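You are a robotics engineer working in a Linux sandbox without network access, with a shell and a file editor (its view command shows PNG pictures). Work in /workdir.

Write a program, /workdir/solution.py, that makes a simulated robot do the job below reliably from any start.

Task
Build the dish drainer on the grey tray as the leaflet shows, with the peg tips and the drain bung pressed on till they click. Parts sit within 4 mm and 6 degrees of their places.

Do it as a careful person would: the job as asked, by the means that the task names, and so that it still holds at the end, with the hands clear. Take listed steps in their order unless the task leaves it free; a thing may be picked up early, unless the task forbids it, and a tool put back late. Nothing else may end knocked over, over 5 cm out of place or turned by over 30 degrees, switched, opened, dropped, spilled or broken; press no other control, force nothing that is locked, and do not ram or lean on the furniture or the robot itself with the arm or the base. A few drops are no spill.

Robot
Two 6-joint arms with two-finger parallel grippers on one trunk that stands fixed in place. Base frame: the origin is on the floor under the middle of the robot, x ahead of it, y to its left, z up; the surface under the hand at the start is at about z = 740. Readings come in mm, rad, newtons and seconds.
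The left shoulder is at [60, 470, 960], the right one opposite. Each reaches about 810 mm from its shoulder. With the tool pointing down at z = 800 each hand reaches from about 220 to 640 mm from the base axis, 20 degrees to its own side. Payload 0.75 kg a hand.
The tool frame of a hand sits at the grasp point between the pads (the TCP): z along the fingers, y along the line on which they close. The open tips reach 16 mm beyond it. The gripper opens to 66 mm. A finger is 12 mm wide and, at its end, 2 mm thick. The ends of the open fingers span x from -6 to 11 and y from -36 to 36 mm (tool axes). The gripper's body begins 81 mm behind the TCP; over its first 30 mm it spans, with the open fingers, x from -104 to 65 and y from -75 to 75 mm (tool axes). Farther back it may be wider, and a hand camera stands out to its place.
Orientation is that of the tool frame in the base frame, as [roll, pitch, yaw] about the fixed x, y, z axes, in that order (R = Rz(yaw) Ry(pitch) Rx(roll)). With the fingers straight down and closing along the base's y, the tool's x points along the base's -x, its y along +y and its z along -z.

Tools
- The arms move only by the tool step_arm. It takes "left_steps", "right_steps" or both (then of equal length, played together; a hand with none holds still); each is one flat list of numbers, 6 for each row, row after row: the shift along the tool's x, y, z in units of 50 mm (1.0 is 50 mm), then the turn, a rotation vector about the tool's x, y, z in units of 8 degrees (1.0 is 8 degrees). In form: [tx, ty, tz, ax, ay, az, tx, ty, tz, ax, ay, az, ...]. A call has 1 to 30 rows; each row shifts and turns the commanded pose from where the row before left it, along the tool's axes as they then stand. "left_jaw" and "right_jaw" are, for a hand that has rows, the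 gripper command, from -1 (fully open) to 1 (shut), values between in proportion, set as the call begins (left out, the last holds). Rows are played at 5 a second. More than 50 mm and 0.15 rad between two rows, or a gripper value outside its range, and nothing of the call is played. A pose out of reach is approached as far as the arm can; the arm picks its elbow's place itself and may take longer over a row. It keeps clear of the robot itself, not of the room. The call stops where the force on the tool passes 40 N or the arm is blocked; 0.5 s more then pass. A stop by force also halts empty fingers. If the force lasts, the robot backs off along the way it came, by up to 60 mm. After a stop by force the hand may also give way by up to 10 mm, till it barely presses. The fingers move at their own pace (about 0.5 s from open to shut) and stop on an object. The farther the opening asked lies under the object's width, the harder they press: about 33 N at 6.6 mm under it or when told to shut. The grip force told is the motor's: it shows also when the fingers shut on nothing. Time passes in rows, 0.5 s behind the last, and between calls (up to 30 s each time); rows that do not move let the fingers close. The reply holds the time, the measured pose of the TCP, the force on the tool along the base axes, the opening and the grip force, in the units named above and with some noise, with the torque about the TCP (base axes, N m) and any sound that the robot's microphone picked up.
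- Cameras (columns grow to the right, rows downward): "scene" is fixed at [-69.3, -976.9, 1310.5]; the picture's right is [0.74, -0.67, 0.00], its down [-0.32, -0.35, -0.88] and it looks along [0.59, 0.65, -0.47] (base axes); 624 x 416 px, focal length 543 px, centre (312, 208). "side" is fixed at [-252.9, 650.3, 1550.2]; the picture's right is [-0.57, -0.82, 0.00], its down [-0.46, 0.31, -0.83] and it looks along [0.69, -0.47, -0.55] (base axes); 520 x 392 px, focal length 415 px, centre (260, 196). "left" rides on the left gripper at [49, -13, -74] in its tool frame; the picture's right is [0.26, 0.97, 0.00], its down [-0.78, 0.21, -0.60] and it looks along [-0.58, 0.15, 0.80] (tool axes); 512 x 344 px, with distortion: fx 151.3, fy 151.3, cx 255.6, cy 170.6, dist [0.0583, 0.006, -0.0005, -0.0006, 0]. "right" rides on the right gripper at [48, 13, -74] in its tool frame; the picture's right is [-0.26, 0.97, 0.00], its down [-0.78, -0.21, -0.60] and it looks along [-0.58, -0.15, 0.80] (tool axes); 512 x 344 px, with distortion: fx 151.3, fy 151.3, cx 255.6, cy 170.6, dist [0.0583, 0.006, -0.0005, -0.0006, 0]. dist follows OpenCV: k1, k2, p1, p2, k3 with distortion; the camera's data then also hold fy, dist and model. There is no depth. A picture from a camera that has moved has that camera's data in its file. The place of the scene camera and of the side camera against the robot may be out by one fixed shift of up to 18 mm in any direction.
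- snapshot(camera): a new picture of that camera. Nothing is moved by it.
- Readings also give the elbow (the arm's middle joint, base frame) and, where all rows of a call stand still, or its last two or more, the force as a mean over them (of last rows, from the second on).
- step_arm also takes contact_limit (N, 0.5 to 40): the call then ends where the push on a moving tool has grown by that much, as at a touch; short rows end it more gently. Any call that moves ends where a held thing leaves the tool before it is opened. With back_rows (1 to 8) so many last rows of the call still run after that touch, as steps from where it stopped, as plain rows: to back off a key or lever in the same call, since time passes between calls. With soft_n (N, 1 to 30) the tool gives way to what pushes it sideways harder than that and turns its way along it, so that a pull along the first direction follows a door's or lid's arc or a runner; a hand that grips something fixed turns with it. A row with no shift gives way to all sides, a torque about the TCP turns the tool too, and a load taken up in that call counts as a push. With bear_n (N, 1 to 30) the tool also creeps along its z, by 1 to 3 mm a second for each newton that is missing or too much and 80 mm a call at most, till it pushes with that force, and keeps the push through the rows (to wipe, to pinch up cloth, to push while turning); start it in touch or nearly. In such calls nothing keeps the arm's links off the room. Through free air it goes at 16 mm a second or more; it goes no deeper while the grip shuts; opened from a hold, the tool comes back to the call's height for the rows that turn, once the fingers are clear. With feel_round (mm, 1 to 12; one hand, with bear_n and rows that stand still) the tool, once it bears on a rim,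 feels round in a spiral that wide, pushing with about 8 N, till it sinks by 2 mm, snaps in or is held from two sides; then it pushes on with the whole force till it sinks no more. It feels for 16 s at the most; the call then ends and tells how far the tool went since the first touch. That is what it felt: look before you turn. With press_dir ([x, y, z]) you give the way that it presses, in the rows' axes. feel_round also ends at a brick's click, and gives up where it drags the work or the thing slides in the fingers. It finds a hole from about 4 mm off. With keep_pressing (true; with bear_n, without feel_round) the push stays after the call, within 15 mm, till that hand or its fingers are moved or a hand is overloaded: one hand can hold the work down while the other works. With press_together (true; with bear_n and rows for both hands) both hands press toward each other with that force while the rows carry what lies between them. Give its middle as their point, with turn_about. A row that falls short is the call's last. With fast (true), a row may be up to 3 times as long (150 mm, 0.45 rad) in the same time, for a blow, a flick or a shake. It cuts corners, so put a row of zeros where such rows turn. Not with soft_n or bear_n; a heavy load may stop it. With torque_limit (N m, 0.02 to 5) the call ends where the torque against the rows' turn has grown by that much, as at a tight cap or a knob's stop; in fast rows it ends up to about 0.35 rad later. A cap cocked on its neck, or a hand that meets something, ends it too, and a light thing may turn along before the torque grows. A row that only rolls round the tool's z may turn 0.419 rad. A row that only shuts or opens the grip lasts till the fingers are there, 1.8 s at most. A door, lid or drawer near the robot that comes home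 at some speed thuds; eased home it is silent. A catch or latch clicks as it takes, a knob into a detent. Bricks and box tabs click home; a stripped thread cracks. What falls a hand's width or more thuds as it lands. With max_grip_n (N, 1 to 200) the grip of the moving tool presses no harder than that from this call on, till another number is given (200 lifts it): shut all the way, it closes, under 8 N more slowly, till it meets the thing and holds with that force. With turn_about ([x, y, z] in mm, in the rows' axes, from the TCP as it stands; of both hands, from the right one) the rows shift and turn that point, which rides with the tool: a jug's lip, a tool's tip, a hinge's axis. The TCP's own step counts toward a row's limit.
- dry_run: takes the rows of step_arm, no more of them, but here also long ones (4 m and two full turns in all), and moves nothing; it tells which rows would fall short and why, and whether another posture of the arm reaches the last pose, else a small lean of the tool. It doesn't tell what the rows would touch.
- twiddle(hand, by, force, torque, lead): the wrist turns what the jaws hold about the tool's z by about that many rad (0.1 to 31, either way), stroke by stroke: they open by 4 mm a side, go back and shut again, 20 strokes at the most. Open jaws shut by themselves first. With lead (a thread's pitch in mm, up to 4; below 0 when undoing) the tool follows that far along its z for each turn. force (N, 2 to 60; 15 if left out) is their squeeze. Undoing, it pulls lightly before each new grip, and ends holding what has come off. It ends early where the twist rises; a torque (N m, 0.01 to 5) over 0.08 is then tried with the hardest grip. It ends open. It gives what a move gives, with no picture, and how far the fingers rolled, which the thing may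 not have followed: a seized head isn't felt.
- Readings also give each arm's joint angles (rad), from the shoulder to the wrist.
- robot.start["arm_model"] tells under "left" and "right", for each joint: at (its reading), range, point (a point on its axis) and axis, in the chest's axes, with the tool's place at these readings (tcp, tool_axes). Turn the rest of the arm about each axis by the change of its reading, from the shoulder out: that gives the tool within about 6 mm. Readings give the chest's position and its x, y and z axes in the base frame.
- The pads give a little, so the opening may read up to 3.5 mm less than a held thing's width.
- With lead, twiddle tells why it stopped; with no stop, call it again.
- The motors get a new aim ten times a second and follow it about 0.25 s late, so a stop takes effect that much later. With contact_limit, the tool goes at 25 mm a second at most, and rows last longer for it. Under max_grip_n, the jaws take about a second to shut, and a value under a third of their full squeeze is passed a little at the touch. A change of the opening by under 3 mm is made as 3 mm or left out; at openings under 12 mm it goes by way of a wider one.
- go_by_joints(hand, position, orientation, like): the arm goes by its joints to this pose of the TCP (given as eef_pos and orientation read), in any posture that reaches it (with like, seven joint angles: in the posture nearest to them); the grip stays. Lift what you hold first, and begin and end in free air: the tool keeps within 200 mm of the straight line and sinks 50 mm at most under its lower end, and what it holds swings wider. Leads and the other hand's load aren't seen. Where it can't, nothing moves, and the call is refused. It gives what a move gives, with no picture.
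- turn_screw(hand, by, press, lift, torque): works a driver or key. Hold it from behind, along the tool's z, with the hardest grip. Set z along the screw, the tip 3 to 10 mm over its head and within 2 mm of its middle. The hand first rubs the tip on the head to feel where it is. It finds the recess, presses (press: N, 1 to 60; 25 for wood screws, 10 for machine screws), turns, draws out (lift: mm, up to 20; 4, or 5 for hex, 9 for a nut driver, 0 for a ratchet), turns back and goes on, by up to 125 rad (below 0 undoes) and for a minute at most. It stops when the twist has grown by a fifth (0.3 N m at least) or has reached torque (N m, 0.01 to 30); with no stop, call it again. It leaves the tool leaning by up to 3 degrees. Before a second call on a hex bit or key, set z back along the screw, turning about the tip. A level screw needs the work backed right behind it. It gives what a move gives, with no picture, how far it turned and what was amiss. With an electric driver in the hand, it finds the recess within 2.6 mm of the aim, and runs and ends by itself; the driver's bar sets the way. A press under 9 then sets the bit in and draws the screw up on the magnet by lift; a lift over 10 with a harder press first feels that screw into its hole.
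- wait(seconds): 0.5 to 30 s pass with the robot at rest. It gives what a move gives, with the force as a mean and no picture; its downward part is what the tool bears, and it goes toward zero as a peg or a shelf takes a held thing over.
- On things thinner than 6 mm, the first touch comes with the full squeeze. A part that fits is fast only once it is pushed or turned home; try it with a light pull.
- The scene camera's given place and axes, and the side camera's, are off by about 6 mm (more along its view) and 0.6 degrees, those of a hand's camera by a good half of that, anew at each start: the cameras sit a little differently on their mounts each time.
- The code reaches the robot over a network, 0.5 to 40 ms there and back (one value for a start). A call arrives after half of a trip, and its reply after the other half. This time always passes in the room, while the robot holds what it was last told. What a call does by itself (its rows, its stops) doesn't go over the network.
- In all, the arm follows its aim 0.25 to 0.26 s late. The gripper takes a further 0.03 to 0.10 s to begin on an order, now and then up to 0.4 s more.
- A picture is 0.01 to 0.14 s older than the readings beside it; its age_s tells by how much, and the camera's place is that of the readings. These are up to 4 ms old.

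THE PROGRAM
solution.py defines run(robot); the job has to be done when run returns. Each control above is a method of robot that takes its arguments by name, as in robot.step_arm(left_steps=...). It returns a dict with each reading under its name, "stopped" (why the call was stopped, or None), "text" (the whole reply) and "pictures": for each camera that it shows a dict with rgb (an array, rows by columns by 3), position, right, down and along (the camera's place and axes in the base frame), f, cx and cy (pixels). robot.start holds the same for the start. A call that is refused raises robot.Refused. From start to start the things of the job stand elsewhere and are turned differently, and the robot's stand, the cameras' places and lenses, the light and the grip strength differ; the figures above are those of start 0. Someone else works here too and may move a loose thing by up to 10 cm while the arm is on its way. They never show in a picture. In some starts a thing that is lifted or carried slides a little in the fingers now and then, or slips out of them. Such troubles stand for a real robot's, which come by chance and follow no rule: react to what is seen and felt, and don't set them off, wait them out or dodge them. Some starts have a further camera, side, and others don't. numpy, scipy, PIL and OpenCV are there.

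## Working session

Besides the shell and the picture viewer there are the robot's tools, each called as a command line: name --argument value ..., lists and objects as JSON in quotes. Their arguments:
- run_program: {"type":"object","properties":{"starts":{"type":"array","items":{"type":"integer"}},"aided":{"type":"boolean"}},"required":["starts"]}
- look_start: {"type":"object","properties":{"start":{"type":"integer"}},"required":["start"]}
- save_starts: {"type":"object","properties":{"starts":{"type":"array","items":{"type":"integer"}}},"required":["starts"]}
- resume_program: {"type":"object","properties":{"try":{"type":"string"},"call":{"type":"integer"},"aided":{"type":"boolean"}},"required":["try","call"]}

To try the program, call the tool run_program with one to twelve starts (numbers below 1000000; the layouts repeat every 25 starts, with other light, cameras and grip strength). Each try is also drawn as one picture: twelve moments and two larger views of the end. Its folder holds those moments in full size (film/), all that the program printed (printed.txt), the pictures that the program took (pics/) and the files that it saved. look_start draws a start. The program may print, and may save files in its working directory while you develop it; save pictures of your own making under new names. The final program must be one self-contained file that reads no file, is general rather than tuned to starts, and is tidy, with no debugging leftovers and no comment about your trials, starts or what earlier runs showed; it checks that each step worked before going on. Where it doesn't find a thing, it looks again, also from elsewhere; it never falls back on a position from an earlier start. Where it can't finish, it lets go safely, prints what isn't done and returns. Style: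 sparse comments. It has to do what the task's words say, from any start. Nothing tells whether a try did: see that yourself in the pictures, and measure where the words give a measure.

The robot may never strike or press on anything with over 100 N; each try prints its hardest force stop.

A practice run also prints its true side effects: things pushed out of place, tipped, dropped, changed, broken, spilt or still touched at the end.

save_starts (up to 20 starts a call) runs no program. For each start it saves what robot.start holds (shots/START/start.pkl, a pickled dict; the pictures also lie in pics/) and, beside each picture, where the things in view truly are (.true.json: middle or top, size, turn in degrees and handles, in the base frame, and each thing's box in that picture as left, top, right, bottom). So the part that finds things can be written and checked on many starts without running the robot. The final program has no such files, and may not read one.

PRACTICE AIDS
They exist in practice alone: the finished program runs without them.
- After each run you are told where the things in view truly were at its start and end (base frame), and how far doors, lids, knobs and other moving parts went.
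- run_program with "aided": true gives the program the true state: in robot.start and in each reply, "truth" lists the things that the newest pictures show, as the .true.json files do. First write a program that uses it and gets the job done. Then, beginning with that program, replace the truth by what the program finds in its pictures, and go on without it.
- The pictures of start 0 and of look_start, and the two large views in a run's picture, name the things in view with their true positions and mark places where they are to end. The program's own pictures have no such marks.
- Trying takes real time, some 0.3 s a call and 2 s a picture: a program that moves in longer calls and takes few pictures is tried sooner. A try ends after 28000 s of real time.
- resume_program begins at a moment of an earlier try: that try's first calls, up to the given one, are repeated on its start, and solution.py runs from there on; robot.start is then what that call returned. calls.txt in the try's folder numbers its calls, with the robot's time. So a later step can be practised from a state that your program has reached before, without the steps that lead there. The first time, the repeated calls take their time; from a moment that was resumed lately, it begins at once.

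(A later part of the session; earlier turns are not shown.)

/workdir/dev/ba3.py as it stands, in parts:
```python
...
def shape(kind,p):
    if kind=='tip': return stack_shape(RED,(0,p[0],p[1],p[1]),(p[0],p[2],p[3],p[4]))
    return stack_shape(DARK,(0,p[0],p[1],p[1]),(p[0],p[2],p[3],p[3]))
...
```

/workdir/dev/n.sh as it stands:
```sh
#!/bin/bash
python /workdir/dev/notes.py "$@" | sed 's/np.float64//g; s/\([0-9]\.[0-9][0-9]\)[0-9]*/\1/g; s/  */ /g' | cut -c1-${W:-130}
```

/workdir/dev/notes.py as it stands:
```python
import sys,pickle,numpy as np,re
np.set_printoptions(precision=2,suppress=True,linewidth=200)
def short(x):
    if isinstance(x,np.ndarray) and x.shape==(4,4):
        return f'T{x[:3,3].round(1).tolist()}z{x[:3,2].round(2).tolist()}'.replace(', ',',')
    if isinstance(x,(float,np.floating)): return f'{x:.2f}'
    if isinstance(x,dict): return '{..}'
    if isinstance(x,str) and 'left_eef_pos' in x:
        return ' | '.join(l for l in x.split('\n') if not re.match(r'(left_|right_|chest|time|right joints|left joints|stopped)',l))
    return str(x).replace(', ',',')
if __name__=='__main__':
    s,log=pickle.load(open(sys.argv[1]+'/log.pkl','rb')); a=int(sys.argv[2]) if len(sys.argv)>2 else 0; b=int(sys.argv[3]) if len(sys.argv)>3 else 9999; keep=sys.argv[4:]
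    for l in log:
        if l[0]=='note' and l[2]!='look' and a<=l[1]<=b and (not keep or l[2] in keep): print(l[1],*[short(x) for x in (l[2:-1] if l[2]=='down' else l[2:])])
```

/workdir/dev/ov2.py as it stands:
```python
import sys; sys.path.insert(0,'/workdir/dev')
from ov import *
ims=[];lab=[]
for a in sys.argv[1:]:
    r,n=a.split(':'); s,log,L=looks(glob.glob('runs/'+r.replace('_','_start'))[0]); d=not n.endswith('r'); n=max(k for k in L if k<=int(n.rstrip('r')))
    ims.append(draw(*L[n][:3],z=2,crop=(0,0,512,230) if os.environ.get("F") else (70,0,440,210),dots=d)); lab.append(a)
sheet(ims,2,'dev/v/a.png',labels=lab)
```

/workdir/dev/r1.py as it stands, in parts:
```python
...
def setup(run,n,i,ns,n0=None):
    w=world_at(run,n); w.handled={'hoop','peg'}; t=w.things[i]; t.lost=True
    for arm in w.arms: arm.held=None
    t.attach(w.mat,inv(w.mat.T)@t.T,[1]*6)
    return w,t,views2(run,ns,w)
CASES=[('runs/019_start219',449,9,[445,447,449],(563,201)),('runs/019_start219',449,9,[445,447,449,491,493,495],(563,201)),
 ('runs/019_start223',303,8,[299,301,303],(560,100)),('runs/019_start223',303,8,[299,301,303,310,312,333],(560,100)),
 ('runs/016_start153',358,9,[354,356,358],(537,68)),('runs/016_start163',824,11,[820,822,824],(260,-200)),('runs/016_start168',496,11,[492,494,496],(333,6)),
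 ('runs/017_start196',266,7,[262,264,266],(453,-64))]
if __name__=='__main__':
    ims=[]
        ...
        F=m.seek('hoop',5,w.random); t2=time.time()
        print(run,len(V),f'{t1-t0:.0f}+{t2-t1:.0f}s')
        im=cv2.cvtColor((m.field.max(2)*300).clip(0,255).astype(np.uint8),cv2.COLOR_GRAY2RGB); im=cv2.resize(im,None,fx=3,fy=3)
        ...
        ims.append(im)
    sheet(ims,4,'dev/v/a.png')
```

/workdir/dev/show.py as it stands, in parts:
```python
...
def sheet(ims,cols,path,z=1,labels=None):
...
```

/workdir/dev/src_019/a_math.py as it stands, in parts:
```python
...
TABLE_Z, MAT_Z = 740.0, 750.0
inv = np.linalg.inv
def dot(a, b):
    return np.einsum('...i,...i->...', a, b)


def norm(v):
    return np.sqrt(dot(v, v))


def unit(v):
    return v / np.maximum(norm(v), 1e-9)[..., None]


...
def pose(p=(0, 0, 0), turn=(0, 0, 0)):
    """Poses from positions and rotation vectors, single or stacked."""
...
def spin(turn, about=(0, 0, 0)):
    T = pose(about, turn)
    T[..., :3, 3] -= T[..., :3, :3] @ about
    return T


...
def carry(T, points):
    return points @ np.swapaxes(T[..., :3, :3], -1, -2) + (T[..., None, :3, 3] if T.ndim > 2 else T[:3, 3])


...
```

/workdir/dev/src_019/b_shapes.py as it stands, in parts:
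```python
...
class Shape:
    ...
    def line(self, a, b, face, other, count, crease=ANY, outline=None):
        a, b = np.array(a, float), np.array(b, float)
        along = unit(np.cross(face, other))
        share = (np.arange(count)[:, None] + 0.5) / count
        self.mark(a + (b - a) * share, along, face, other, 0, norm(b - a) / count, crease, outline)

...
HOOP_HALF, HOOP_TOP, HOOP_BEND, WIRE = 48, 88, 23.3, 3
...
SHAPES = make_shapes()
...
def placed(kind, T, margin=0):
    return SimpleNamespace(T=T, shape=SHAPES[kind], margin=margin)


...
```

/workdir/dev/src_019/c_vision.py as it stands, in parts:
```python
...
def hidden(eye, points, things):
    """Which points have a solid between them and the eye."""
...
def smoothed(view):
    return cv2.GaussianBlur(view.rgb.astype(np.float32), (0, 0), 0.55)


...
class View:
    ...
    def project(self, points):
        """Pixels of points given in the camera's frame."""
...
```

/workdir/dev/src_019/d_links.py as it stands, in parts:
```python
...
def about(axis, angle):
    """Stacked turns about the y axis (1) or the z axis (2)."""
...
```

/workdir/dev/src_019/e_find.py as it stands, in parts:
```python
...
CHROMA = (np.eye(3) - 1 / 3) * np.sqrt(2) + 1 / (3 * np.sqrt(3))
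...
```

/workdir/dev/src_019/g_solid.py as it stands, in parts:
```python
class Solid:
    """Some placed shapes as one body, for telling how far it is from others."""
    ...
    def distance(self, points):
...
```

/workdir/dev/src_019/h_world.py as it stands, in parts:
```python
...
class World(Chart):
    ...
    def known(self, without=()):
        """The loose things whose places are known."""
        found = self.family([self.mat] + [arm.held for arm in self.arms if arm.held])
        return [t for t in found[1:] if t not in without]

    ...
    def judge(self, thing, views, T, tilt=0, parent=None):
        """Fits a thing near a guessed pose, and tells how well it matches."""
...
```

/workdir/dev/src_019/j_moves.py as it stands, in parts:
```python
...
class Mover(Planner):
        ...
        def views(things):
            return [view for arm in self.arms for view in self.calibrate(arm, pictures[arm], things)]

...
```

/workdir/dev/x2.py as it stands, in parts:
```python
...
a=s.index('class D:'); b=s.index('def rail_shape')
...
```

```bash
cd /workdir; cat dev/src/i_plan.py
```

```text
PLAY = 13.0
BACK = pose(-EZ * 45)
BADLY, NEVER = 25, 1e3
CRUISE_Z = 850
WAYS = [(pose([EZ * up, -EZ * back]), wanted, most) for up, back, wanted, most in (
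    (0, 0, 5, NEVER), (0, 20, 7, NEVER), (20, 0, 10, NEVER), (0, 45, 12, NEVER), (60, 0, 18, 4), (50, 45, 18, 4))]


@functools.lru_cache(None)
def hand_solid(opening):
    return Solid(hand_parts(opening))


def blindness(arm, kind, grip):
    """How far out, in mm, the foot of a thing that is held so may still be after a look."""
    marks, mount, pinch = SHAPES[kind].marks, arm.camera.local, EZ * grip.depth
    back = inv(grip.T @ mount)
    seen, pixels, normals, weight, _ = arm.lens.trace(marks, back)
    weight *= ~hidden(0 * EZ, seen, hand_parts(grip.width, inv(mount), 2)[1:] + [placed(kind, back, -0.3)])
    push = arm.lens.pushes(seen, pixels, normals) @ mount[:3, :3].T
    rows = np.hstack([push, cross(carry(mount, seen) - pinch, push)])
    rows -= weight @ rows / (weight.sum() + 3)
    cov = inv(np.diag(1 / np.square([2, 0.5, 2, 0.04, 0.06, 0.04])) + rows.T * weight @ rows / 1.6 ** 2)
    feet = carry(inv(grip.T), marks[marks[:, 2] < 1, :3][::4]) - pinch
    moves = [grip.T[:2, :3] @ np.hstack([np.eye(3), cross(np.eye(3), foot).T]) for foot in feet]
    return np.sqrt(max(np.trace(move @ cov @ move.T) for move in moves))


def clumsiness(arm, kind, grip):
    """The cost of a grip for fitting a thing: its foot has to be seen, and a push must not turn it in the fingers."""
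    if 'rail' in kind:
        return 0
    lever = norm(carry(grip.T, EZ * grip.depth)[:2])
    eye = (grip.T @ arm.camera.local)[:3, 3]
    blind = min(12 * max(blindness(arm, kind, grip) - 1.25, 0) ** 2, 30)
    if kind == 'hoop':  # best seen from high over the near leg and a little aside; from far aside the legs mirror the rail
        blind += 0.22 * max(abs(eye[0]) - 70, 0) + 0.15 * np.clip(150 - eye[2], 0, 70)
        blind += 5 * max(1 - abs(eye[1]) / 26, 0) + min(70 * max(abs(eye[1]) / max(eye[2], 1) - 0.27, 0), 15)
    return blind + (lever / 22) ** 2 + 8 * max(0.8 - unit(eye)[2], 0) * (kind in SNAPPING)


def slippage(arm):
    """The cost of how far the held thing has slid and turned in the fingers."""
    thing, pinch = arm.held, pose(EZ * arm.grip.depth)
    point = inv(thing.local) @ pinch
    shift, turn = offset(arm.grip.T @ pinch, point)
    by_the_top = thing.kind in SNAPPING and point[2, 3] > thing.shape.marks[:, 2].max()
    return ((norm(shift) / 6) ** 2 + (norm(turn) / 0.15) ** 2) * ('rail' not in thing.kind) + BADLY * by_the_top


@functools.lru_cache(None)
def usual_clumsiness(arm, kind):
    return [clumsiness(arm, kind, grip) for grip in GRIPS[kind]]


def make_grips(kind, depth, spots, rolls, leans, plays=(PLAY,)):
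    """Ways to pinch a thing. A spot is a point, the axis round which the hand may roll, the width there and a cost."""
    grips, body = [], Solid([placed(kind, pose())])
    for (point, axis, width, cost), roll, lean, play in itertools.product(spots, rolls, leans, plays):
        T = pose(point, np.multiply(axis, roll * DEG)) @ pose(turn=EY * lean * DEG) @ DOWN @ pose(-EZ * depth)
        opening = min(width + play, OPEN)
        if min(body.gap(hand_solid(opening), T @ pose(-EZ * back)) for back in (0, 15)) > 1.5 and body.gap(hand_solid(width), T) > -1:
            slant = min(abs(lean), 180 - abs(lean))
            cost += (PLAY - play) / 3 + (slant / (45 if kind in SNAPPING else 60)) ** 2 + max(lean, 0) / 60 * (lean < 90) + (kind == 'hoop') * (roll / 35) ** 2
            grips.append(SimpleNamespace(T=T, width=width, opening=opening, cost=cost, depth=depth))
    return grips


def round_grips(kind, depth, *spots):
    return make_grips(kind, depth, [(EZ * z, EX, width, cost) for z, width, cost in spots], [0], range(-165, 181, 15),
                      (PLAY, PLAY / 2) if kind in SNAPPING else (PLAY,))


def rail_grips(kind, width, height):
    return [grip for depth, cost in ((9, 0), (13, 1), (17.5, 2.5)) for grip in make_grips(
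        kind, depth, [((x, 0, height / 2), EX, width, cost + (x / 45) ** 2) for x in (0, -30, 30, -60, 60)],
        (0, 90, 180, 270), range(-45, 46, 15))]


def hoop_grips():
    """The hand may roll round a straight part of the wire; on a bend the pads would twist the hoop into their own plane."""
    bar = [((x, 0, 88), EX, 6, abs(x) / 18) for x in (0, -18, 18, 9)]
    bends = [((41.2 * side, 0, 81.2), unit(EX - EZ * side), 6, 1.5) for side in (1, -1)]
    legs, shins = ([((48 * side, 0, z), EZ, 6, cost) for side in (1, -1)] for z, cost in ((56, 1.5), (25, 3)))
    return [grip for depth, spots, rolls, leans in (
        (7, bar[:3], range(-60, 61, 20), range(-75, 76, 15)), (7, bar[2:], (-50, -40, -30, -20, 20, 30, 40, 50), (-23, -8)),
        (7, bar[::2] + bar[3:], (-50, -30, 30, 50), (-15, 0)), (7, bends, [0], range(-75, 76, 10)),
        (7, legs, range(-60, 61, 15), (-75, -60, -45, -35, -25, 25, 35, 45, 60, 75)),
        (14.8, bar[:3] + bends + legs + shins, (-90, 90), range(-45, 46, 15)),
        (12, bar[:3], (-110, -70, 70, 110), (-30, 0, 30))) for grip in make_grips('hoop', depth, spots, rolls, leans)]


GRIPS = {'hoop rail': rail_grips('hoop rail', 22, 22), 'peg rail': rail_grips('peg rail', 26, 24), 'hoop': hoop_grips(),
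         'peg': round_grips('peg', 9, (102, 12, 0.8), (72, 12, 0.4), (44, 12, 0)) + round_grips('peg', 12, (85, 12, 3), (50, 12, 3)),
         'tip': round_grips('tip', 11, (8, 20, 0), (11, 20, 0.6)), 'bung': round_grips('bung', 11.5, (17.5, 12, 0), (7, 24, 3)),
         'cup': round_grips('cup', 8, (56, 56, 0), (40, 56, 0.3)), 'strainer': round_grips('strainer', 11, (84, 16, 0)),
         'tray': make_grips('tray', 12, [((x, y, 12), EX, 4, abs(x) / 100) for x in range(-130, 131, 52) for y in (-108, 108)], [0], (-25, 0, 25))}
TURNS = {kind: pose(turn=EZ * np.linspace(0, FULL, 24 if kind in ROUND + ('peg',) else 2, endpoint=False)[:, None]) for kind in GRIPS}
MEETINGS = pose(np.array(list(itertools.product((340, 420), (-50, 0, 50), (950, 1010))))[np.arange(900) % 12],
                Rotation.random(900, random_state=1).as_rotvec())
MAT_SPOTS = np.array([(x, y, 0.0) for x in range(-215, 40, 35) for y in range(-700, 100, 35)])
HOLDER_SPOTS = np.array([(-87, y, 22.0) for y in (-70, 0, 70)])
QUARTERS = about(2, np.arange(4) * np.pi / 2)
STOPS = {kind: [(T, T) for T in QUARTERS[:1 + ('rail' in kind)] @ ways[0][0]] for kind, ways in RESTS.items()}  # as let go, as it then lies
for snapping in SNAPPING:
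    STOPS[snapping] += [(T, T) for T in QUARTERS @ RESTS[snapping][-1][0]] + [(T, pose()) for T in QUARTERS @ lying(snapping, EX * 30 * DEG)]
STANDPOINTS = np.array([(bearing, slope, distance, bearing + turn, lean) for bearing, slope, distance, turn, lean in itertools.product(
    range(0, 360, 20), (12, 26, 40), (140, 180, 230, 290), (-25, 0, 25), (25, 45, 65)) if 55 < slope + lean < 95])
SIGHTS = np.array([hand_pose(0 * EZ, 0, 90 - slope, bearing)[:3, 2] * distance for bearing, slope, distance, _, _ in STANDPOINTS])
GAZES = np.array([hand_pose(0 * EZ, yaw, lean, yaw) for _, _, _, yaw, lean in STANDPOINTS])


def nearest_turn(thing, T):
    """The turn about its own axis that leaves a thing as it is and brings pose T nearest to its pose."""
    yaw = np.arctan2(*(inv(T) @ thing.T)[1::-1, 0])
    return pose(turn=EZ * (yaw if len(TURNS[thing.kind]) > 2 else np.pi * np.round(yaw / np.pi)))


def strain(arm, tools):
    """How awkward tool poses are for an arm; NEVER if it cannot take them."""
    links = arm.links
    q = links.solve(tools)
    reach = norm(tools[..., :3, 3] - tools[..., :3, 2] * links.palm - links.shoulder)
    spare = np.minimum(q - links.low, links.high - q).min(-1)
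    cost = (np.maximum(reach - 520, 0) / 60) ** 2 + (np.maximum(0.55 - spare, 0) / 0.35) ** 2 + 0.1 * q[..., 3] ** 2 + 0.04 * q[..., 5] ** 2
    cost += (np.maximum(reach - 585, 0) / 6) ** 2 + (np.maximum(0.22 - spare, 0) / 0.05) ** 2
    return np.where((reach < 597) & (spare > 0.1), cost, NEVER)


def loaded(arm, opening):
    return Solid(hand_parts(opening) + ([placed(arm.held.kind, arm.held.local)] if arm.held else []))


def present_grip(arm):
    return SimpleNamespace(**{**vars(arm.grip), 'T': inv(arm.held.local)})


def crowding(gap, wanted=5, most=NEVER):
    return most if gap < 1.2 else 1.25 * max(1 - gap / wanted, 0) ** 2


def raised(T, height):
    return pose(EZ * height) @ T


class Planner(World):
    """Finds grips, hand-overs and routes that keep clear of everything."""

    def __init__(self, robot):
        super().__init__(robot)
        self.whim, self.worn = 0, collections.Counter()  # added costs, so that a failed plan is not made again

    def scene(self, arm=None, without=()):
        """All that the arm could touch; with no arm, all but the hands and their loads."""
        loads = [a.held for a in self.arms if arm in (a, None)]
        things = [t for t in self.things if t.margin < 0 and t not in loads and t not in without and not t.lost]
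        hands = [part for other in self.arms if arm not in (other, None) for part in other.parts()]
        return Solid(things + hands + [placed('room', self.mat.T), placed('stand', pose())])

    def offers(self, arm, thing, T, rise, grips=None, besides=0):
        """For each grip on the thing at pose T: what it costs the arm, besides other costs, and the tool's best pose."""
        grips, scene = grips or GRIPS[thing.kind], self.scene(without=[thing])
        tools = T @ TURNS[thing.kind] @ np.array([grip.T for grip in grips])[:, None]
        awkward = np.max([strain(arm, t) for t in (tools, tools @ BACK, raised(tools, rise))], 0) + NEVER * (tools[..., 2, 2] > -0.2)
        awkward += np.reshape(besides, (-1, 1))
        costs, best = np.full(len(grips), NEVER), tools[:, 0].copy()
        light = Solid(t for t in self.known([thing]) if t.parent is self.mat and t.kind in ROUND and norm(middle(t) - T[:3, 3]) < 120)
        for i, grip in enumerate(grips):
            for j in np.argsort(awkward[i]):
                tool, cost = tools[i, j], awkward[i, j]
                if cost >= costs[i]:
                    break
                for way, wanted, most in WAYS:
                    if cost < costs[i]:
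                        cost += crowding(scene.gap(hand_solid(grip.opening), way[0] @ tool @ way[1]), wanted, most)
                if cost < costs[i] and len(light.probes):
                    ways = ((grip.opening, 20), (grip.opening, 0), (grip.width, 0))
                    cost += 7 * crowding(min(light.gap(hand_solid(opening), tool @ pose(-EZ * back)) for opening, back in ways), 10, 1.25)
                if cost < costs[i]:
                    costs[i], best[i] = cost, tool
        return costs + [grip.cost + self.worn[arm, id(grip)] for grip in grips] + self.whim * self.random.random(len(grips)), best

    def passes(self, kind, giver, holds, giving, taking):
        """Yields hand-overs, cheapest pairs of grips first: cost, the giver's grip's number, and how the thing is passed."""
        grips, turns, scene = GRIPS[kind], TURNS[kind][::1 + (len(TURNS[kind]) > 2)], self.scene()
        taker = self.other(giver)
        mine, theirs = np.argsort(giving)[:min((giving < NEVER).sum(), 140)], np.argsort(taking)[:min((taking < NEVER).sum(), 60)]
        if not len(mine) or not len(theirs):
            return
        between = inv(np.array([holds[i].T for i in mine]))[:, None, None] @ turns @ np.array([grips[k].T for k in theirs])[:, None]
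        costs = giving[mine, None, None] + taking[theirs, None] + 2 * np.maximum(between[..., 2, 2] + 0.3, 0) ** 2
        costs += NEVER * (between[..., 2, 2] > 0.5)
        for flat in np.argsort(costs, axis=None)[:min((costs < NEVER).sum(), 3000)]:
            at = np.unravel_index(flat, costs.shape)
            i, k = mine[at[0]], theirs[at[1]]
            gap = hand_solid(holds[i].opening).gap(hand_solid(grips[k].opening), between[at])
            if gap < 3:
                continue
            first = MEETINGS @ pose(-between[at][:3, 3] / 2)
            second = first @ between[at]
            awkward = sum(np.maximum(strain(arm, t), strain(arm, t @ BACK)) for arm, t in ((giver, first), (taker, second)))
            awkward += 0.5 * (1 - (first @ inv(holds[i].T))[:, 2, 2])
            for j in np.argsort(awkward)[:min((awkward < NEVER).sum(), 4)]:
                load = Solid(hand_parts(OPEN) + [placed(kind, inv(holds[i].T))])
                if min(scene.gap(load, first[j]), scene.gap(hand_solid(OPEN), second[j])) > 25:
                    passing = SimpleNamespace(taker=taker, grip=grips[k], giving=first[j], taking=second[j])
                    yield costs[at] + awkward[j] + max(14 - gap, 0) ** 2 / 60, i, passing
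                    break

    def plan(self, thing, goal, rise):
        """The cheapest way to get the thing to the goal: who takes it how, and a first hand-over or stop if needed."""
        setting = {arm: self.offers(arm, thing, goal, rise, None, usual_clumsiness(arm, thing.kind))[0] for arm in self.arms}
        holder = next((arm for arm in self.arms if arm.held is thing), None)
        starts = [SimpleNamespace(arm=holder, grips=[present_grip(holder)], costs=np.zeros(1), tools=[holder.T])] if holder else [
            SimpleNamespace(arm=arm, grips=GRIPS[thing.kind], costs=costs, tools=tools)
            for arm in self.arms for costs, tools in [self.offers(arm, thing, thing.T, 30)] if costs.min() < NEVER]
        best = SimpleNamespace(cost=NEVER)
        for enough, ways in ((0, self.straight), (5, self.passed), (9, self.relayed), (20, self.passed_twice), (40, self.cleared)):
            for start in starts if best.cost > enough else ():
                for cost, i, more in ways(thing, start, goal, rise, setting):
                    if cost < best.cost:
                        best = SimpleNamespace(cost=cost, arm=start.arm, grip=start.grips[i], tool=start.tools[i], **more)
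        return best if best.cost < NEVER else None

    def straight(self, thing, start, goal, rise, setting):
        arm, onward = start.arm, setting[start.arm]
        if arm.held:
            worry = clumsiness(arm, thing.kind, arm.grip) + 12 * arm.misses + (slippage(arm) if slippage(arm) < BADLY else NEVER)
            onward = self.offers(arm, thing, goal, rise, start.grips, worry)[0]
        yield (start.costs + onward).min(), np.argmin(start.costs + onward), {}

    def passed(self, thing, start, goal, rise, setting):
        other = self.other(start.arm)
        if thing.kind not in ('tip', 'bung'):
            for cost, i, passing in itertools.islice(self.passes(thing.kind, start.arm, start.grips, start.costs, setting[other]), 20):
                yield cost + 3, i, dict(passing=passing)

    def passed_twice(self, thing, start, goal, rise, setting):
        own = np.array([grip.cost for grip in GRIPS[thing.kind]])
        if thing.kind not in ('tip', 'bung'):
            for cost, i, passing in itertools.islice(self.passes(thing.kind, start.arm, start.grips, start.costs, own), 12):
                for back in itertools.islice(self.passes(thing.kind, passing.taker, [passing.grip], np.zeros(1), setting[start.arm]), 1):
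                    yield cost + back[0] + 6, i, dict(passing=passing)

    def spots(self, thing):
        """Places on the mat and on the packing block, and the room that the thing would have round it at each."""
        low, high = carry(self.mat.T, MAT_SPOTS), carry(self.holder.T, HOLDER_SPOTS)
        others = Solid(self.known([thing]))
        room = np.r_[others.distance(low + EZ * 3), Solid(self.known([thing, self.holder])).distance(high + EZ * 3)]
        spots = np.vstack([low, high])
        return spots, np.minimum(room, 0.7 * others.distance(spots + EZ * 75)) - norm(np.ptp(thing.shape.probes[:, :2], axis=0)) / 2

    def free_stops(self, thing, arms, stops):
        """Yields for each spot, the best for these arms first, those of the stops there that are clear of all else."""
        spots, room = self.spots(thing)
        far = np.max([norm(spots - arm.links.shoulder) for arm in arms], 0).clip(480) - room.clip(max=60) + 150 * (room < 25)
        others, body = Solid(self.known([thing]) + [placed('stand', pose())]), Solid([placed(thing.kind, pose())])
        for j in np.argsort(far):
            bearing = np.arctan2(*(spots[j] - arms[-1].links.shoulder)[1::-1]) if thing.kind in ROUND else 0
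            free = [(T, rest) for T, rest in pose(spots[j], EZ * bearing) @ np.array(stops)
                    if room[j] > 25 or (others.gap(body, T) > 15 and self.on_mat(carry(T, body.probes[:, :3])).min() > 0)]
            if free:
                yield free

    def relayed(self, thing, start, goal, rise, setting):
        """Ways that lay the thing down at a free spot, from where either arm goes on."""
        for taker in [arm for arm in self.arms if setting[arm].min() < NEVER and thing.kind not in ('hoop', 'peg')]:
            for T, rest in sum(itertools.islice(self.free_stops(thing, [start.arm, taker], STOPS[thing.kind]), 3), []):
                costs = self.offers(start.arm, thing, T, 30, start.grips, start.costs)[0]
                if costs.min() < NEVER:
                    onward = self.offers(taker, thing, rest, 30, None, setting[taker])[0]
                    yield costs.min() + onward.min() + 4 + 3 * (T != rest).any(), np.argmin(costs), dict(stop=T, rest=rest)

    def cleared(self, thing, start, goal, rise, setting):
        """Ways that only get the thing out into the open, and as upright as can be."""
        stops = [(T, T) for rest, _ in RESTS[thing.kind] for T in about(2, np.arange(6) * FULL / 6) @ rest]
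        for T, _ in sum(itertools.islice(self.free_stops(thing, [start.arm], stops), 2 * (min(map(min, setting.values())) < NEVER)), []):
            costs = self.offers(start.arm, thing, T, 30, start.grips, start.costs)[0]
            yield costs.min() + 40 - 5 * T[2, 2], np.argmin(costs), dict(stop=T, rest=T)

    def hardship(self, thing, goal, rise):
        """The least that it costs either arm to hold the thing at the goal."""
        return min(self.offers(arm, thing, goal, rise)[0].min() for arm in self.arms)

    def haul(self, thing, seat, rise):
        """A way to slide the tray, within a little of its place, that makes a seat on it much easier to reach, or None."""
        tray, local, load = self.tray, self.tray.local, self.family([self.tray])
        others, best = Solid(self.known(load) + [placed('stand', pose())]), SimpleNamespace(cost=min(self.hardship(thing, seat(), rise), 50) - 2)
        for arm in self.arms if best.cost > 6 else ():
            costs, tools = self.offers(arm, tray, tray.T, 30)
            way = unit((arm.links.shoulder - seat()[:3, 3]) * [1, 1, 0])
            for far, turn in itertools.product((0, 20, 34), range(-20, 21, 10)):
                move = pose(way * far) @ self.tray_place @ pose(turn=EZ * turn * DEG) @ inv(tray.T)
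                hauling = costs + strain(arm, move @ tools)
                i = np.argmin(hauling)
                body = Solid(load + hand_parts(OPEN / 2, tools[i]))
                if hauling[i] < NEVER and min(others.gap(body, blend(pose(), move, share)) for share in (0.5, 1)) > min(others.gap(body, pose()) - 1, 10):
                    tray.local = inv(self.mat.T) @ move @ tray.T
                    cost = self.hardship(thing, seat(), rise) + (hauling[i] + far / 20 + abs(turn) / 8) / 4
                    tray.local = local
                    if cost < best.cost:
                        best = SimpleNamespace(cost=cost, arm=arm, grip=GRIPS['tray'][i], tool=tools[i], move=move)
        return best if hasattr(best, 'arm') else None

    def side_view(self, arm):
        """The pose from which the other hand best sees the foot of what the arm holds move along the arm's own line of sight."""
        viewer, thing, scene = self.other(arm), arm.held, self.scene()
        point, holding = carry(thing.T, EZ * 8), Solid(arm.parts() + [thing])
        across = unit(np.cross(thing.T[:3, 2], point - arm.camera.T[:3, 3]))
        blind = np.cross(across, thing.T[:3, 2])
        tools = pose(point - SIGHTS) @ GAZES @ pose(-viewer.camera.local[:3, 3])
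        awkward, hope = 0.4 * strain(viewer, tools), (dot(SIGHTS, SIGHTS) / 150 / (np.abs(SIGHTS @ across) + 1)) ** 2
        least, best, view = 14, None, copy.copy(viewer.lens)
        for i in np.argsort(awkward + hope)[:300]:
            if awkward[i] + hope[i] < least and min(scene.gap(hand_solid(OPEN), tools[i]), holding.gap(hand_solid(OPEN), tools[i]) - 12) > 22:
                view.camera, view.blockers = SimpleNamespace(T=tools[i] @ viewer.camera.local), arm.parts(4) + hand_parts(OPEN, tools[i], 3)[1:]
                marks = self.visible(view, [thing])[thing]
                seen, pixels, normals, weight, _ = view.trace(marks, inv(view.camera.T) @ thing.T)
                weight *= (marks[:, 2] < 40) * (view.pushes(seen, pixels, normals) @ (blind @ view.camera.T[:3, :3])) ** 2
                shows = weight.sum() if thing.kind in ROUND + ('peg',) else 2 * min(weight @ (marks[:, 0] * side > 0) for side in (1, -1))
                cost = awkward[i] + hope[i] + 3 / (shows + 0.01)
                if cost < least:
                    least, best = cost, tools[i]
        return best

    def route(self, arm, goal, opening, care):
        """Joint angles that lead the hand and its load to the goal's, clear of the scene, or None."""
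        body, scene, links = loaded(arm, opening), self.scene(arm), arm.links
        ends = links.tool(np.array([arm.q, goal]))
        room = [min(scene.gap(body, T), 25) for T in ends]

        def lowest(tools):
            return (carry(tools, body.probes[:, :3])[..., 2] - body.probes[:, 3]).min(-1)

        def clear(path):
            tools = links.tool(np.array(path))
            away = norm(tools[:, :3, 3] - ends[:, None, :3, 3])
            aside = norm(tools[:, :2, 3] - ends[:, None, :2, 3])
            high = lowest(tools) > np.minimum((lowest(ends)[:, None] + 0.7 * care * aside - 25).min(0), CRUISE_Z)
            needed = np.minimum((np.array(room)[:, None] + 0.2 * care * (away - 25).clip(0) - 3).min(0), 6 + 16 * care)
            return high.all() and all(scene.gap(body, T) > least for T, least in zip(tools, needed))

        def stops(T, q):
            vias = [(up + back, arm.nearest(raised(T, up) @ pose(-EZ * back)))
                    for up, back in ((50, 0), (40, 50), (100, 0), (90, 70), (160, 30), (140, 120), (230, 100))]
            vias += [(200 + 500 * lift, q - np.eye(6)[1] * lift) for lift in (0.2, 0.45)]
            return [(0, q)] + [(cost, via) for cost, via in vias if strain(arm, links.tool(via)) < NEVER and clear(arm.swing(q, via, 15))]

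        if clear(arm.swing(arm.q, goal, 15)):
            return arm.swing(arm.q, goal)
        pairs = itertools.product(stops(ends[0], arm.q), stops(ends[1], goal))
        for (_, a), (_, b) in sorted(pairs, key=lambda pair: pair[0][0] + pair[1][0])[1:]:
            if clear(arm.swing(a, b, 15)):
                return [q for start, end in ((arm.q, a), (a, b), (b, goal)) if start is not end for q in arm.swing(start, end)]
```

```bash
cd /workdir; cat > dev/r2.py <<'EOF'
from redo import *
from r1 import views2, setup, CASES
os.chdir('/workdir')
from scipy import ndimage
K=.07; W0=1.0
HALF_WIDTHS = 1.2 * 1.75 ** np.arange(4)
def ridges(view):
    """For each width, bearing and pixel, from 0 to 255: how much it is like the middle of such a line."""
    grid = np.float32(np.dstack(np.meshgrid(*map(np.arange, view.clear.shape[::-1]))))
    def at(image, shift): return cv2.remap(image, grid + np.float32(shift), None, cv2.INTER_LINEAR, borderMode=cv2.BORDER_REPLICATE)
    stack = []
    for half in HALF_WIDTHS:
        soft = cv2.GaussianBlur(np.log(smoothed(view) + 40) @ CHROMA.astype(np.float32), (0, 0), 0.4 * half)
        for along, across in about(2, np.arange(8) * -np.pi / 8)[:, :2, :2]:
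            ridge = np.sqrt(np.maximum(dot(*(soft - at(soft, side * (1.3 * half + 1) * across) for side in (1, -1))), 0))
            ridge = (ridge + np.minimum(*(at(ridge, side * (half + 1) * along) for side in (1, -1)))) / 2
            stack.append(np.uint8(255 * ridge / np.hypot(ridge, K)))
    stack = np.reshape(stack, (4, 8) + view.clear.shape)
    return np.concatenate([stack, stack.max(1, keepdims=True)], 1)
class Wires:
    def __init__(self, views, known):
        self.views, self.blocks = [], [placed(t.kind, t.T, -0.5) for t in known if t.shape.hulls]
        rods = Solid([t for t in known if not t.shape.hulls])
        for view in views:
            clear, back = view.clear.copy(), inv(view.camera.T)
            for centre, axis, half, radius in zip(carry(back, rods.centres), rods.axes @ back[:3, :3].T, rods.halves, rods.radii):
                points = centre + np.linspace(-half, half, int(half) + 2)[:, None] * axis
                for point, pixel in zip(points, view.project(points).clip(-999, 999).astype(int)):
                    if point[2] > 20: cv2.circle(clear, tuple(pixel.tolist()), int((radius + 0.7) * view.focal[0] / point[2] + 1.5), 0, -1)
            self.views.append((view, clear, ridges(view)))
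    def evidence(self, points, along=None, parts=False):
        total, weights = np.zeros((2,) + points.shape[:-1], np.float32); each=[]
        for view, clear, stack in self.views:
            back = inv(view.camera.T).astype(np.float32)
            seen = carry(back, points)
            pixels, half = view.project(seen), WIRE * view.focal[0] / np.maximum(seen[..., 2], 1)
            x, y = (np.clip(pixels[..., i] + 0.5, 0, clear.shape[1 - i] - 1).astype(int) for i in (0, 1))
            weight = clear[y, x] * (seen[..., 2] > 35) * np.minimum(half / 2, 1) ** 2
            low = (weight > 0) & (points[..., 2] < MAT_Z + 30)
            weight[low] *= ~hidden(view.camera.T[:3, 3], points[low], self.blocks)
            bearing = 8
            if along is not None:
                step = view.project(carry(back, points + along)) - pixels
                bearing = np.round(np.arctan2(step[..., 1], step[..., 0]) / np.pi * 8).astype(int) % 8
                weight *= np.minimum(norm(step) * WIRE / half * 1.5, 1)
            value = stack[np.searchsorted(HALF_WIDTHS[:-1] * 1.32, half), bearing, y, x] / 255
            total += weight * value; weights += weight; each.append((weight,value))
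        return each if parts else (total / (weights + W0)) ** 2
    def support(self, T):
        return self.evidence(carry(np.float32(T), LINE), TANGENTS @ np.swapaxes(np.float32(T)[..., :3, :3], -1, -2)).mean(-1)
    def seek(self, low, high, others, random, count=5, cell=3):
        grid = np.moveaxis(np.mgrid[low[0]:high[0]:cell, low[1]:high[1]:cell, low[2]:high[2]:cell], 0, -1).astype(np.float32)
        field = np.array([self.evidence(slab) for slab in grid]); self.field=field; self.low=low
        field[field > 0.1] *= np.clip(others.distance(grid[field > 0.1]) / 2 + 0.5, 0, 1)
        wide = ndimage.gaussian_filter(ndimage.maximum_filter(field, 3), 1)
        def along(values):
            def score(T):
                cells = ((carry(np.float32(T), LINE) - low) / cell + .5).astype(int).clip(0, np.array(values.shape) - 1)
                return values[cells[..., 0], cells[..., 1], cells[..., 2]].mean(-1)
            return score
        share = field.ravel().astype(float) ** 4
        n=200000
        T = pose(turn=Rotation.random(n, random_state=random).as_rotvec())
        T[:, :3, 3] = grid.reshape(-1, 3)[random.choice(len(share), n, p=share / share.sum())] - dot(T[:, :3, :3], LINE[random.integers(len(LINE), size=n)][:, None])
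        for score, step, keep in ((along(wide), 5, 4000), (along(wide), 2.5, 2000), (along(field), 2, 1000), (self.support, 2, 200), (self.support, 1, 60)):
            values = score(T); order=np.argsort(-values)
            if keep<1000: order=order[np.sort(np.unique((np.c_[carry(T,LINE.mean(0)[None])[:,0],T[:,:3,2]*30][order]/6).round(),axis=0,return_index=True)[1])]
            T, values = T[order[:keep]], values[order[:keep]]
            for _ in range(25):
                moves = random.normal(size=(2, len(T), 3)) * step * random.random((len(T), 1))
                tried = T @ spin(moves[1] / 40, LINE.mean(0)); tried[:,:3,3]+=moves[0]
                new = score(tried)
                T[new > values], values = tried[new > values], np.maximum(new, values)
        found = []
        for i in np.argsort(-values):
            if len(found) < count and all(np.sort(norm(carry(T[i], LINE)[:, None] - carry(o, LINE)).min(1))[-4] > 8 for _, o in found): found.append((values[i], T[i]))
        return found
rods=SHAPES['hoop'].rods; ends=np.vstack([rods[:,:3],rods[-1:,3:6]]); L=np.r_[0,np.cumsum(norm(np.diff(ends,axis=0)))]
def at(s): return np.array([np.interp(s,L,c) for c in ends.T]).T
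s_=np.linspace(3,L[-1]-3,28); LINE=np.float32(at(s_)); TANGENTS=np.float32(unit(at(s_+2)-at(s_-2)))
if __name__=='__main__':
    ims=[]
    for run,n,i,ns,p in CASES:
        w,t,V=setup(run,n,i,ns); t0=time.time(); z=w.mat.T[2,3]
        others=Solid(w.known([t])+[placed('room',w.mat.T)]+[placed('rim',w.tray.T)])
        m=Wires(V,w.known([t])); t1=time.time()
        F=m.seek(np.r_[np.subtract(p,200),z-10],np.r_[np.add(p,200),z+130],others,w.random); t2=time.time()
        print(run,len(V),f'{t1-t0:.0f}+{t2-t1:.0f}s')
        im=cv2.cvtColor((m.field.max(2)*400).clip(0,255).astype(np.uint8),cv2.COLOR_GRAY2RGB); im=cv2.resize(im,None,fx=3,fy=3)
        for k,(v,T) in enumerate(F):
            q=w.judge(t,V,T,.04); d=np.sort(others.distance(carry(T,LINE))); print(f'   {v:.2f} j{q:.2f} d{d[0]:.0f},{d[3]:.0f}',carry(T,t.shape.middle).round(),T[:3,2],T[:3,0])
            if k==0:
                for u in carry(T,t.shape.probes[::2,:3]): cv2.circle(im,(int(u[1]-m.low[1]+1),int(u[0]-m.low[0]+1)),1,(255,0,0),-1)
        ims.append(im)
    sheet(ims,4,'dev/v/a.png')
EOF
sed -n 84,100p dev/src/d_links.py | head -5; grep -n "def about" -A8 dev/src/*.py; time python dev/r2.py
```

```text
dev/src/d_links.py:4:def about(axis, angle):
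dev/src/d_links.py-5-    """Stacked turns about the y axis (1) or the z axis (2)."""
dev/src/d_links.py-6-    T = np.zeros(np.shape(angle) + (4, 4)) + np.eye(4)
dev/src/d_links.py-7-    i, j = (axis + 1) % 3, (axis + 2) % 3
dev/src/d_links.py-8-    T[..., i, i] = T[..., j, j] = np.cos(angle)
dev/src/d_links.py-9-    T[..., j, i] = np.sin(angle)
dev/src/d_links.py-10-    T[..., i, j] = -T[..., j, i]
dev/src/d_links.py-11-    return T
dev/src/d_links.py-12-
runs/019_start219 3 3+6s
   0.31 j0.71 d-4,-0 [642. 247. 785.] [ 0.26 -0.81 -0.53] [-0.37 -0.59  0.72]
   0.30 j0.60 d4,5 [638. 233. 790.] [ 0.07  0.99 -0.15] [ 0.46 -0.17 -0.87]
   0.30 j0.64 d4,7 [632. 230. 802.] [ 0.1   0.98 -0.18] [-0.46  0.21  0.87]
   0.30 j0.60 d4,6 [637. 248. 793.] [ 0.26 -0.82 -0.51] [-0.38 -0.57  0.73]
   0.30 j0.53 d12,16 [622. 251. 821.] [ 0.29 -0.78 -0.55] [-0.36 -0.62  0.69]
runs/019_start219 6 4+6s
   0.38 j0.46 d3,3 [640. 241. 787.] [-0.01  1.    0.  ] [-0.48 -0.01  0.88]
   0.37 j0.62 d-5,-3 [643. 235. 780.] [ 0.06  1.   -0.07] [-0.45  0.09  0.89]
   0.37 j0.55 d-9,2 [641. 246. 786.] [-0.2  -0.89  0.41] [-0.43  0.45  0.78]
   0.37 j0.56 d-9,2 [640. 233. 786.] [-0.22  0.88  0.43] [-0.41 -0.48  0.78]
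   0.36 j0.65 d-2,1 [641. 234. 785.] [-0.04 -0.99  0.1 ] [-0.47  0.11  0.88]
runs/019_start223 3 2+8s
   0.26 j0.77 d3,4 [667.  34. 768.] [0.04 0.99 0.16] [ 0.97  0.   -0.23]
   0.22 j0.72 d10,11 [663.  38. 777.] [0.02 0.98 0.18] [ 0.97  0.02 -0.22]
   0.21 j0.76 d13,19 [658.  38. 782.] [0.09 0.98 0.18] [-0.96  0.04  0.27]
   0.13 j0.57 d26,46 [677.   6. 844.] [-0.81  0.23  0.54] [ 0.15  0.97 -0.19]
   0.13 j0.65 d19,35 [676. -21. 842.] [-0.45  0.75  0.49] [-0.45 -0.66  0.6 ]
runs/019_start223 6 5+8s
   0.34 j0.67 d-2,-1 [ 585. -106.  797.] [ 0.24  0.87 -0.42] [ 0.46 -0.48 -0.74]
   0.33 j0.85 d-16,-8 [596. -92. 779.] [-0.26  0.86  0.44] [ 0.44  0.51 -0.74]
   0.32 j0.68 d-22,-7 [602. -84. 771.] [-0.44  0.57  0.7 ] [ 0.31  0.82 -0.47]
   0.31 j0.75 d-9,-5 [ 590. -112.  789.] [ 0.22  0.9  -0.37] [ 0.45 -0.43 -0.78]
   0.31 j0.74 d-25,-9 [604. -94. 768.] [-0.45  0.54  0.71] [ 0.28  0.84 -0.46]
runs/016_start153 3 3+6s
   0.21 j0.98 d3,5 [521.  79. 811.] [0.05 0.59 0.81] [ 1.   -0.04 -0.03]
   0.20 j0.94 d-1,4 [527.  79. 809.] [0.13 0.59 0.8 ] [-0.99  0.07  0.11]
   0.16 j0.52 d-9,-3 [511.  80. 811.] [-0.96  0.17  0.23] [0.29 0.56 0.78]
   0.16 j0.94 d33,38 [614. -70. 835.] [-0.52 -0.82  0.22] [-0.7   0.56  0.44]
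   0.15 j0.70 d-9,-0 [527.  78. 804.] [0.54 0.44 0.71] [ 0.84 -0.31 -0.44]
runs/016_start163 3 2+5s
   0.28 j0.45 d4,4 [ 277. -243.  798.] [-0.03  0.92 -0.39] [ 0.02 -0.39 -0.92]
   0.27 j0.40 d4,4 [ 276. -239.  805.] [-0.02  0.89 -0.45] [-0.02  0.45  0.89]
   0.26 j0.43 d4,4 [ 276. -229.  807.] [ 0.03 -0.86 -0.5 ] [-0.01  0.5  -0.86]
   0.26 j0.52 d2,3 [ 277. -232.  798.] [-0.01  0.96 -0.28] [-0.02  0.28  0.96]
   0.26 j0.46 d3,3 [ 276. -219.  814.] [ 0.02 -0.9  -0.44] [ 0.    0.44 -0.9 ]
runs/016_start168 3 2+6s
   0.42 j1.09 d2,2 [379.  41. 758.] [ 0.71  0.7  -0.07] [-0.7   0.72 -0.02]
   0.41 j1.09 d-0,1 [378.  38. 759.] [0.72 0.69 0.06] [ 0.69 -0.72 -0.09]
   0.39 j1.01 d1,1 [378.  36. 763.] [0.71 0.7  0.02] [ 0.69 -0.69 -0.19]
   0.38 j0.78 d-6,-3 [375.  40. 759.] [0.74 0.65 0.16] [ 0.63 -0.76  0.13]
   0.38 j1.02 d8,8 [375.  40. 763.] [ 0.71  0.71 -0.03] [ 0.71 -0.7   0.04]
runs/017_start196 3 3+6s
   0.27 j0.87 d4,5 [ 460. -116.  777.] [-0.21 -0.98  0.05] [-0.93  0.19 -0.31]
   0.27 j0.82 d-3,3 [ 459. -120.  778.] [-0.09 -0.97 -0.24] [-0.96  0.14 -0.23]
   0.25 j0.91 d6,7 [ 462. -115.  777.] [-0.22 -0.97  0.1 ] [ 0.97 -0.2   0.17]
   0.24 j0.87 d3,6 [ 457. -113.  785.] [-0.2  -0.98  0.03] [ 0.92 -0.18  0.34]
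   0.24 j0.81 d1,4 [ 459. -114.  783.] [-0.32 -0.89  0.34] [ 0.94 -0.24  0.25]
real	1m25.507s
user	1m9.680s
sys	0m22.064s
```

View /workdir/dev/v/a.png

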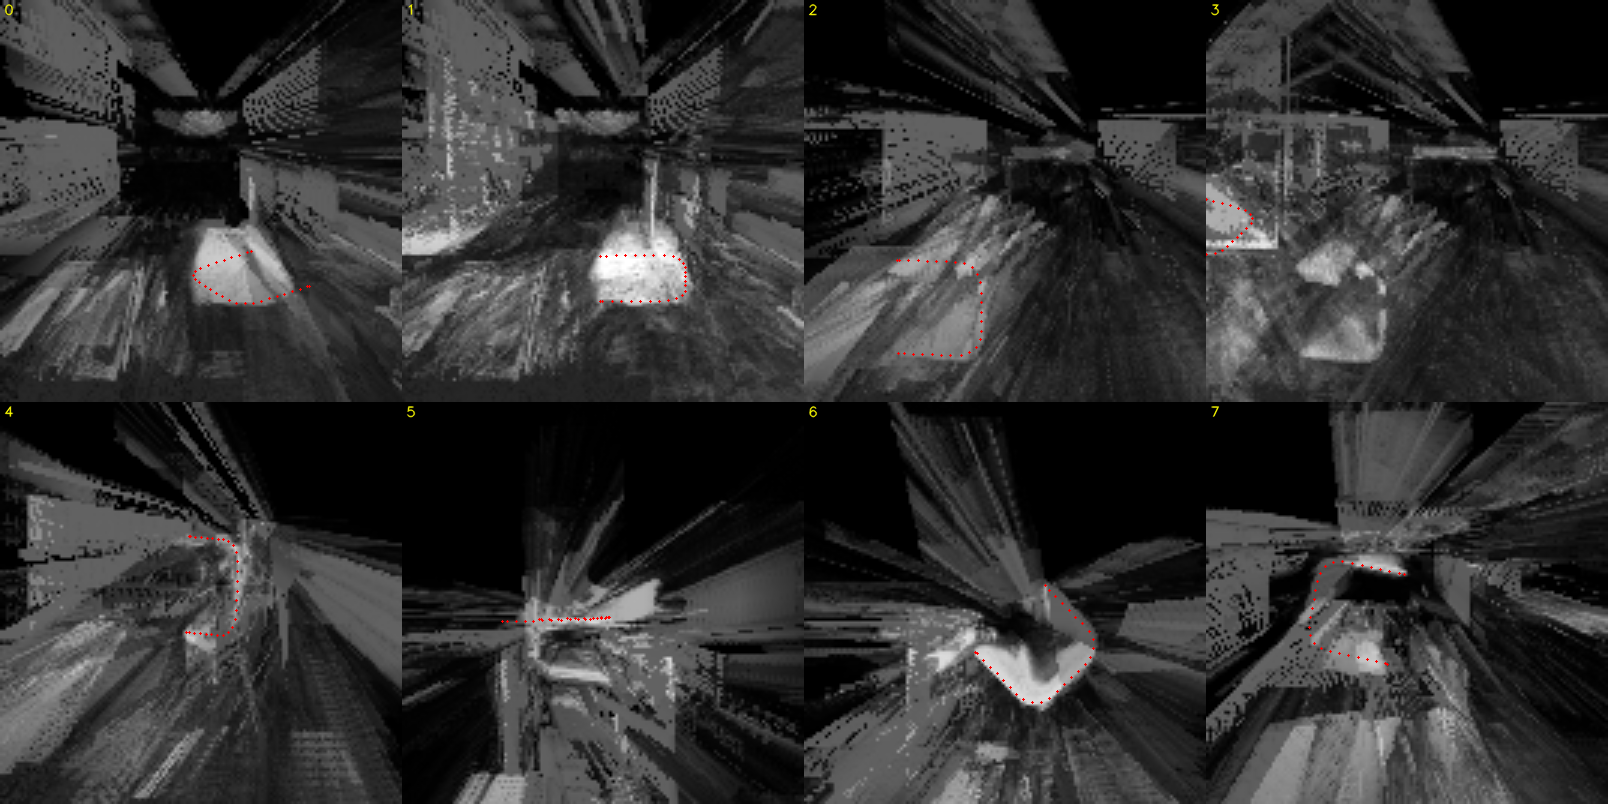

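```bash
cd /workdir; cp dev/v/a.png dev/v/b.png; F=1 python dev/ov2.py 016_163:820r 016_163:822r 019_223:310 019_223:312 019_223:333 016_153:356r; cp dev/v/a.png dev/v/c.png; cp dev/v/b.png dev/v/a.png; for r in 016_start153 016_start163 016_start168 017_start196; do echo $r; W=150 bash dev/n.sh runs/$r 200 1000 find setback | grep -i "hoop" | head -8; done
```

```text
016_start153
350 setback the hoop slipped out
358 find hoop 9 0.69 T[469.9,-19.8,753.8]z[-0.06,-1.0,0.03] 3
363 find hoop 9 0.40 T[421.1,-186.5,753.9]z[0.01,1.0,-0.0] 2
363 find hoop 9 0.43 T[422.1,-189.7,753.9]z[0.01,1.0,-0.01] 5
367 find hoop 9 0.45 T[424.3,-196.2,756.0]z[0.01,1.0,0.07] 2
367 find hoop 9 0.56 T[424.6,-196.4,756.0]z[0.0,1.0,0.07] 7
371 find hoop 9 0.61 T[424.8,-196.2,756.0]z[0.0,1.0,0.07] 2
405 find hoop 9 0.67 T[534.1,-189.3,753.9]z[-0.02,1.0,-0.0] 25
016_start163
329 setback the hoop did not go in
824 find hoop 11 0.76 T[242.5,-217.1,778.7]z[1.0,-0.09,0.04] 3
828 find hoop 11 0.93 T[242.3,-217.1,778.8]z[1.0,-0.09,0.04] 2
828 setback no hoop can be brought there
836 find hoop 11 0.96 T[242.4,-216.6,778.7]z[0.99,-0.1,0.04] 3
836 setback no hoop can be brought there
844 find hoop 11 1.12 T[242.3,-216.8,778.9]z[0.99,-0.1,0.04] 3
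844 setback no hoop can be brought there
016_start168
479 setback the grip missed the hoop
488 setback the hoop slipped out
496 find hoop 11 0.98 T[346.0,9.9,756.1]z[0.71,0.7,0.0] 3
017_start196
257 setback the hoop slipped out
266 find hoop 7 0.88 T[485.5,-75.3,754.9]z[-0.26,-0.04,0.96] 3
280 setback the grip missed the hoop
288 find hoop 7 0.89 T[469.2,-75.4,773.0]z[-0.23,-0.97,0.03] 3
```

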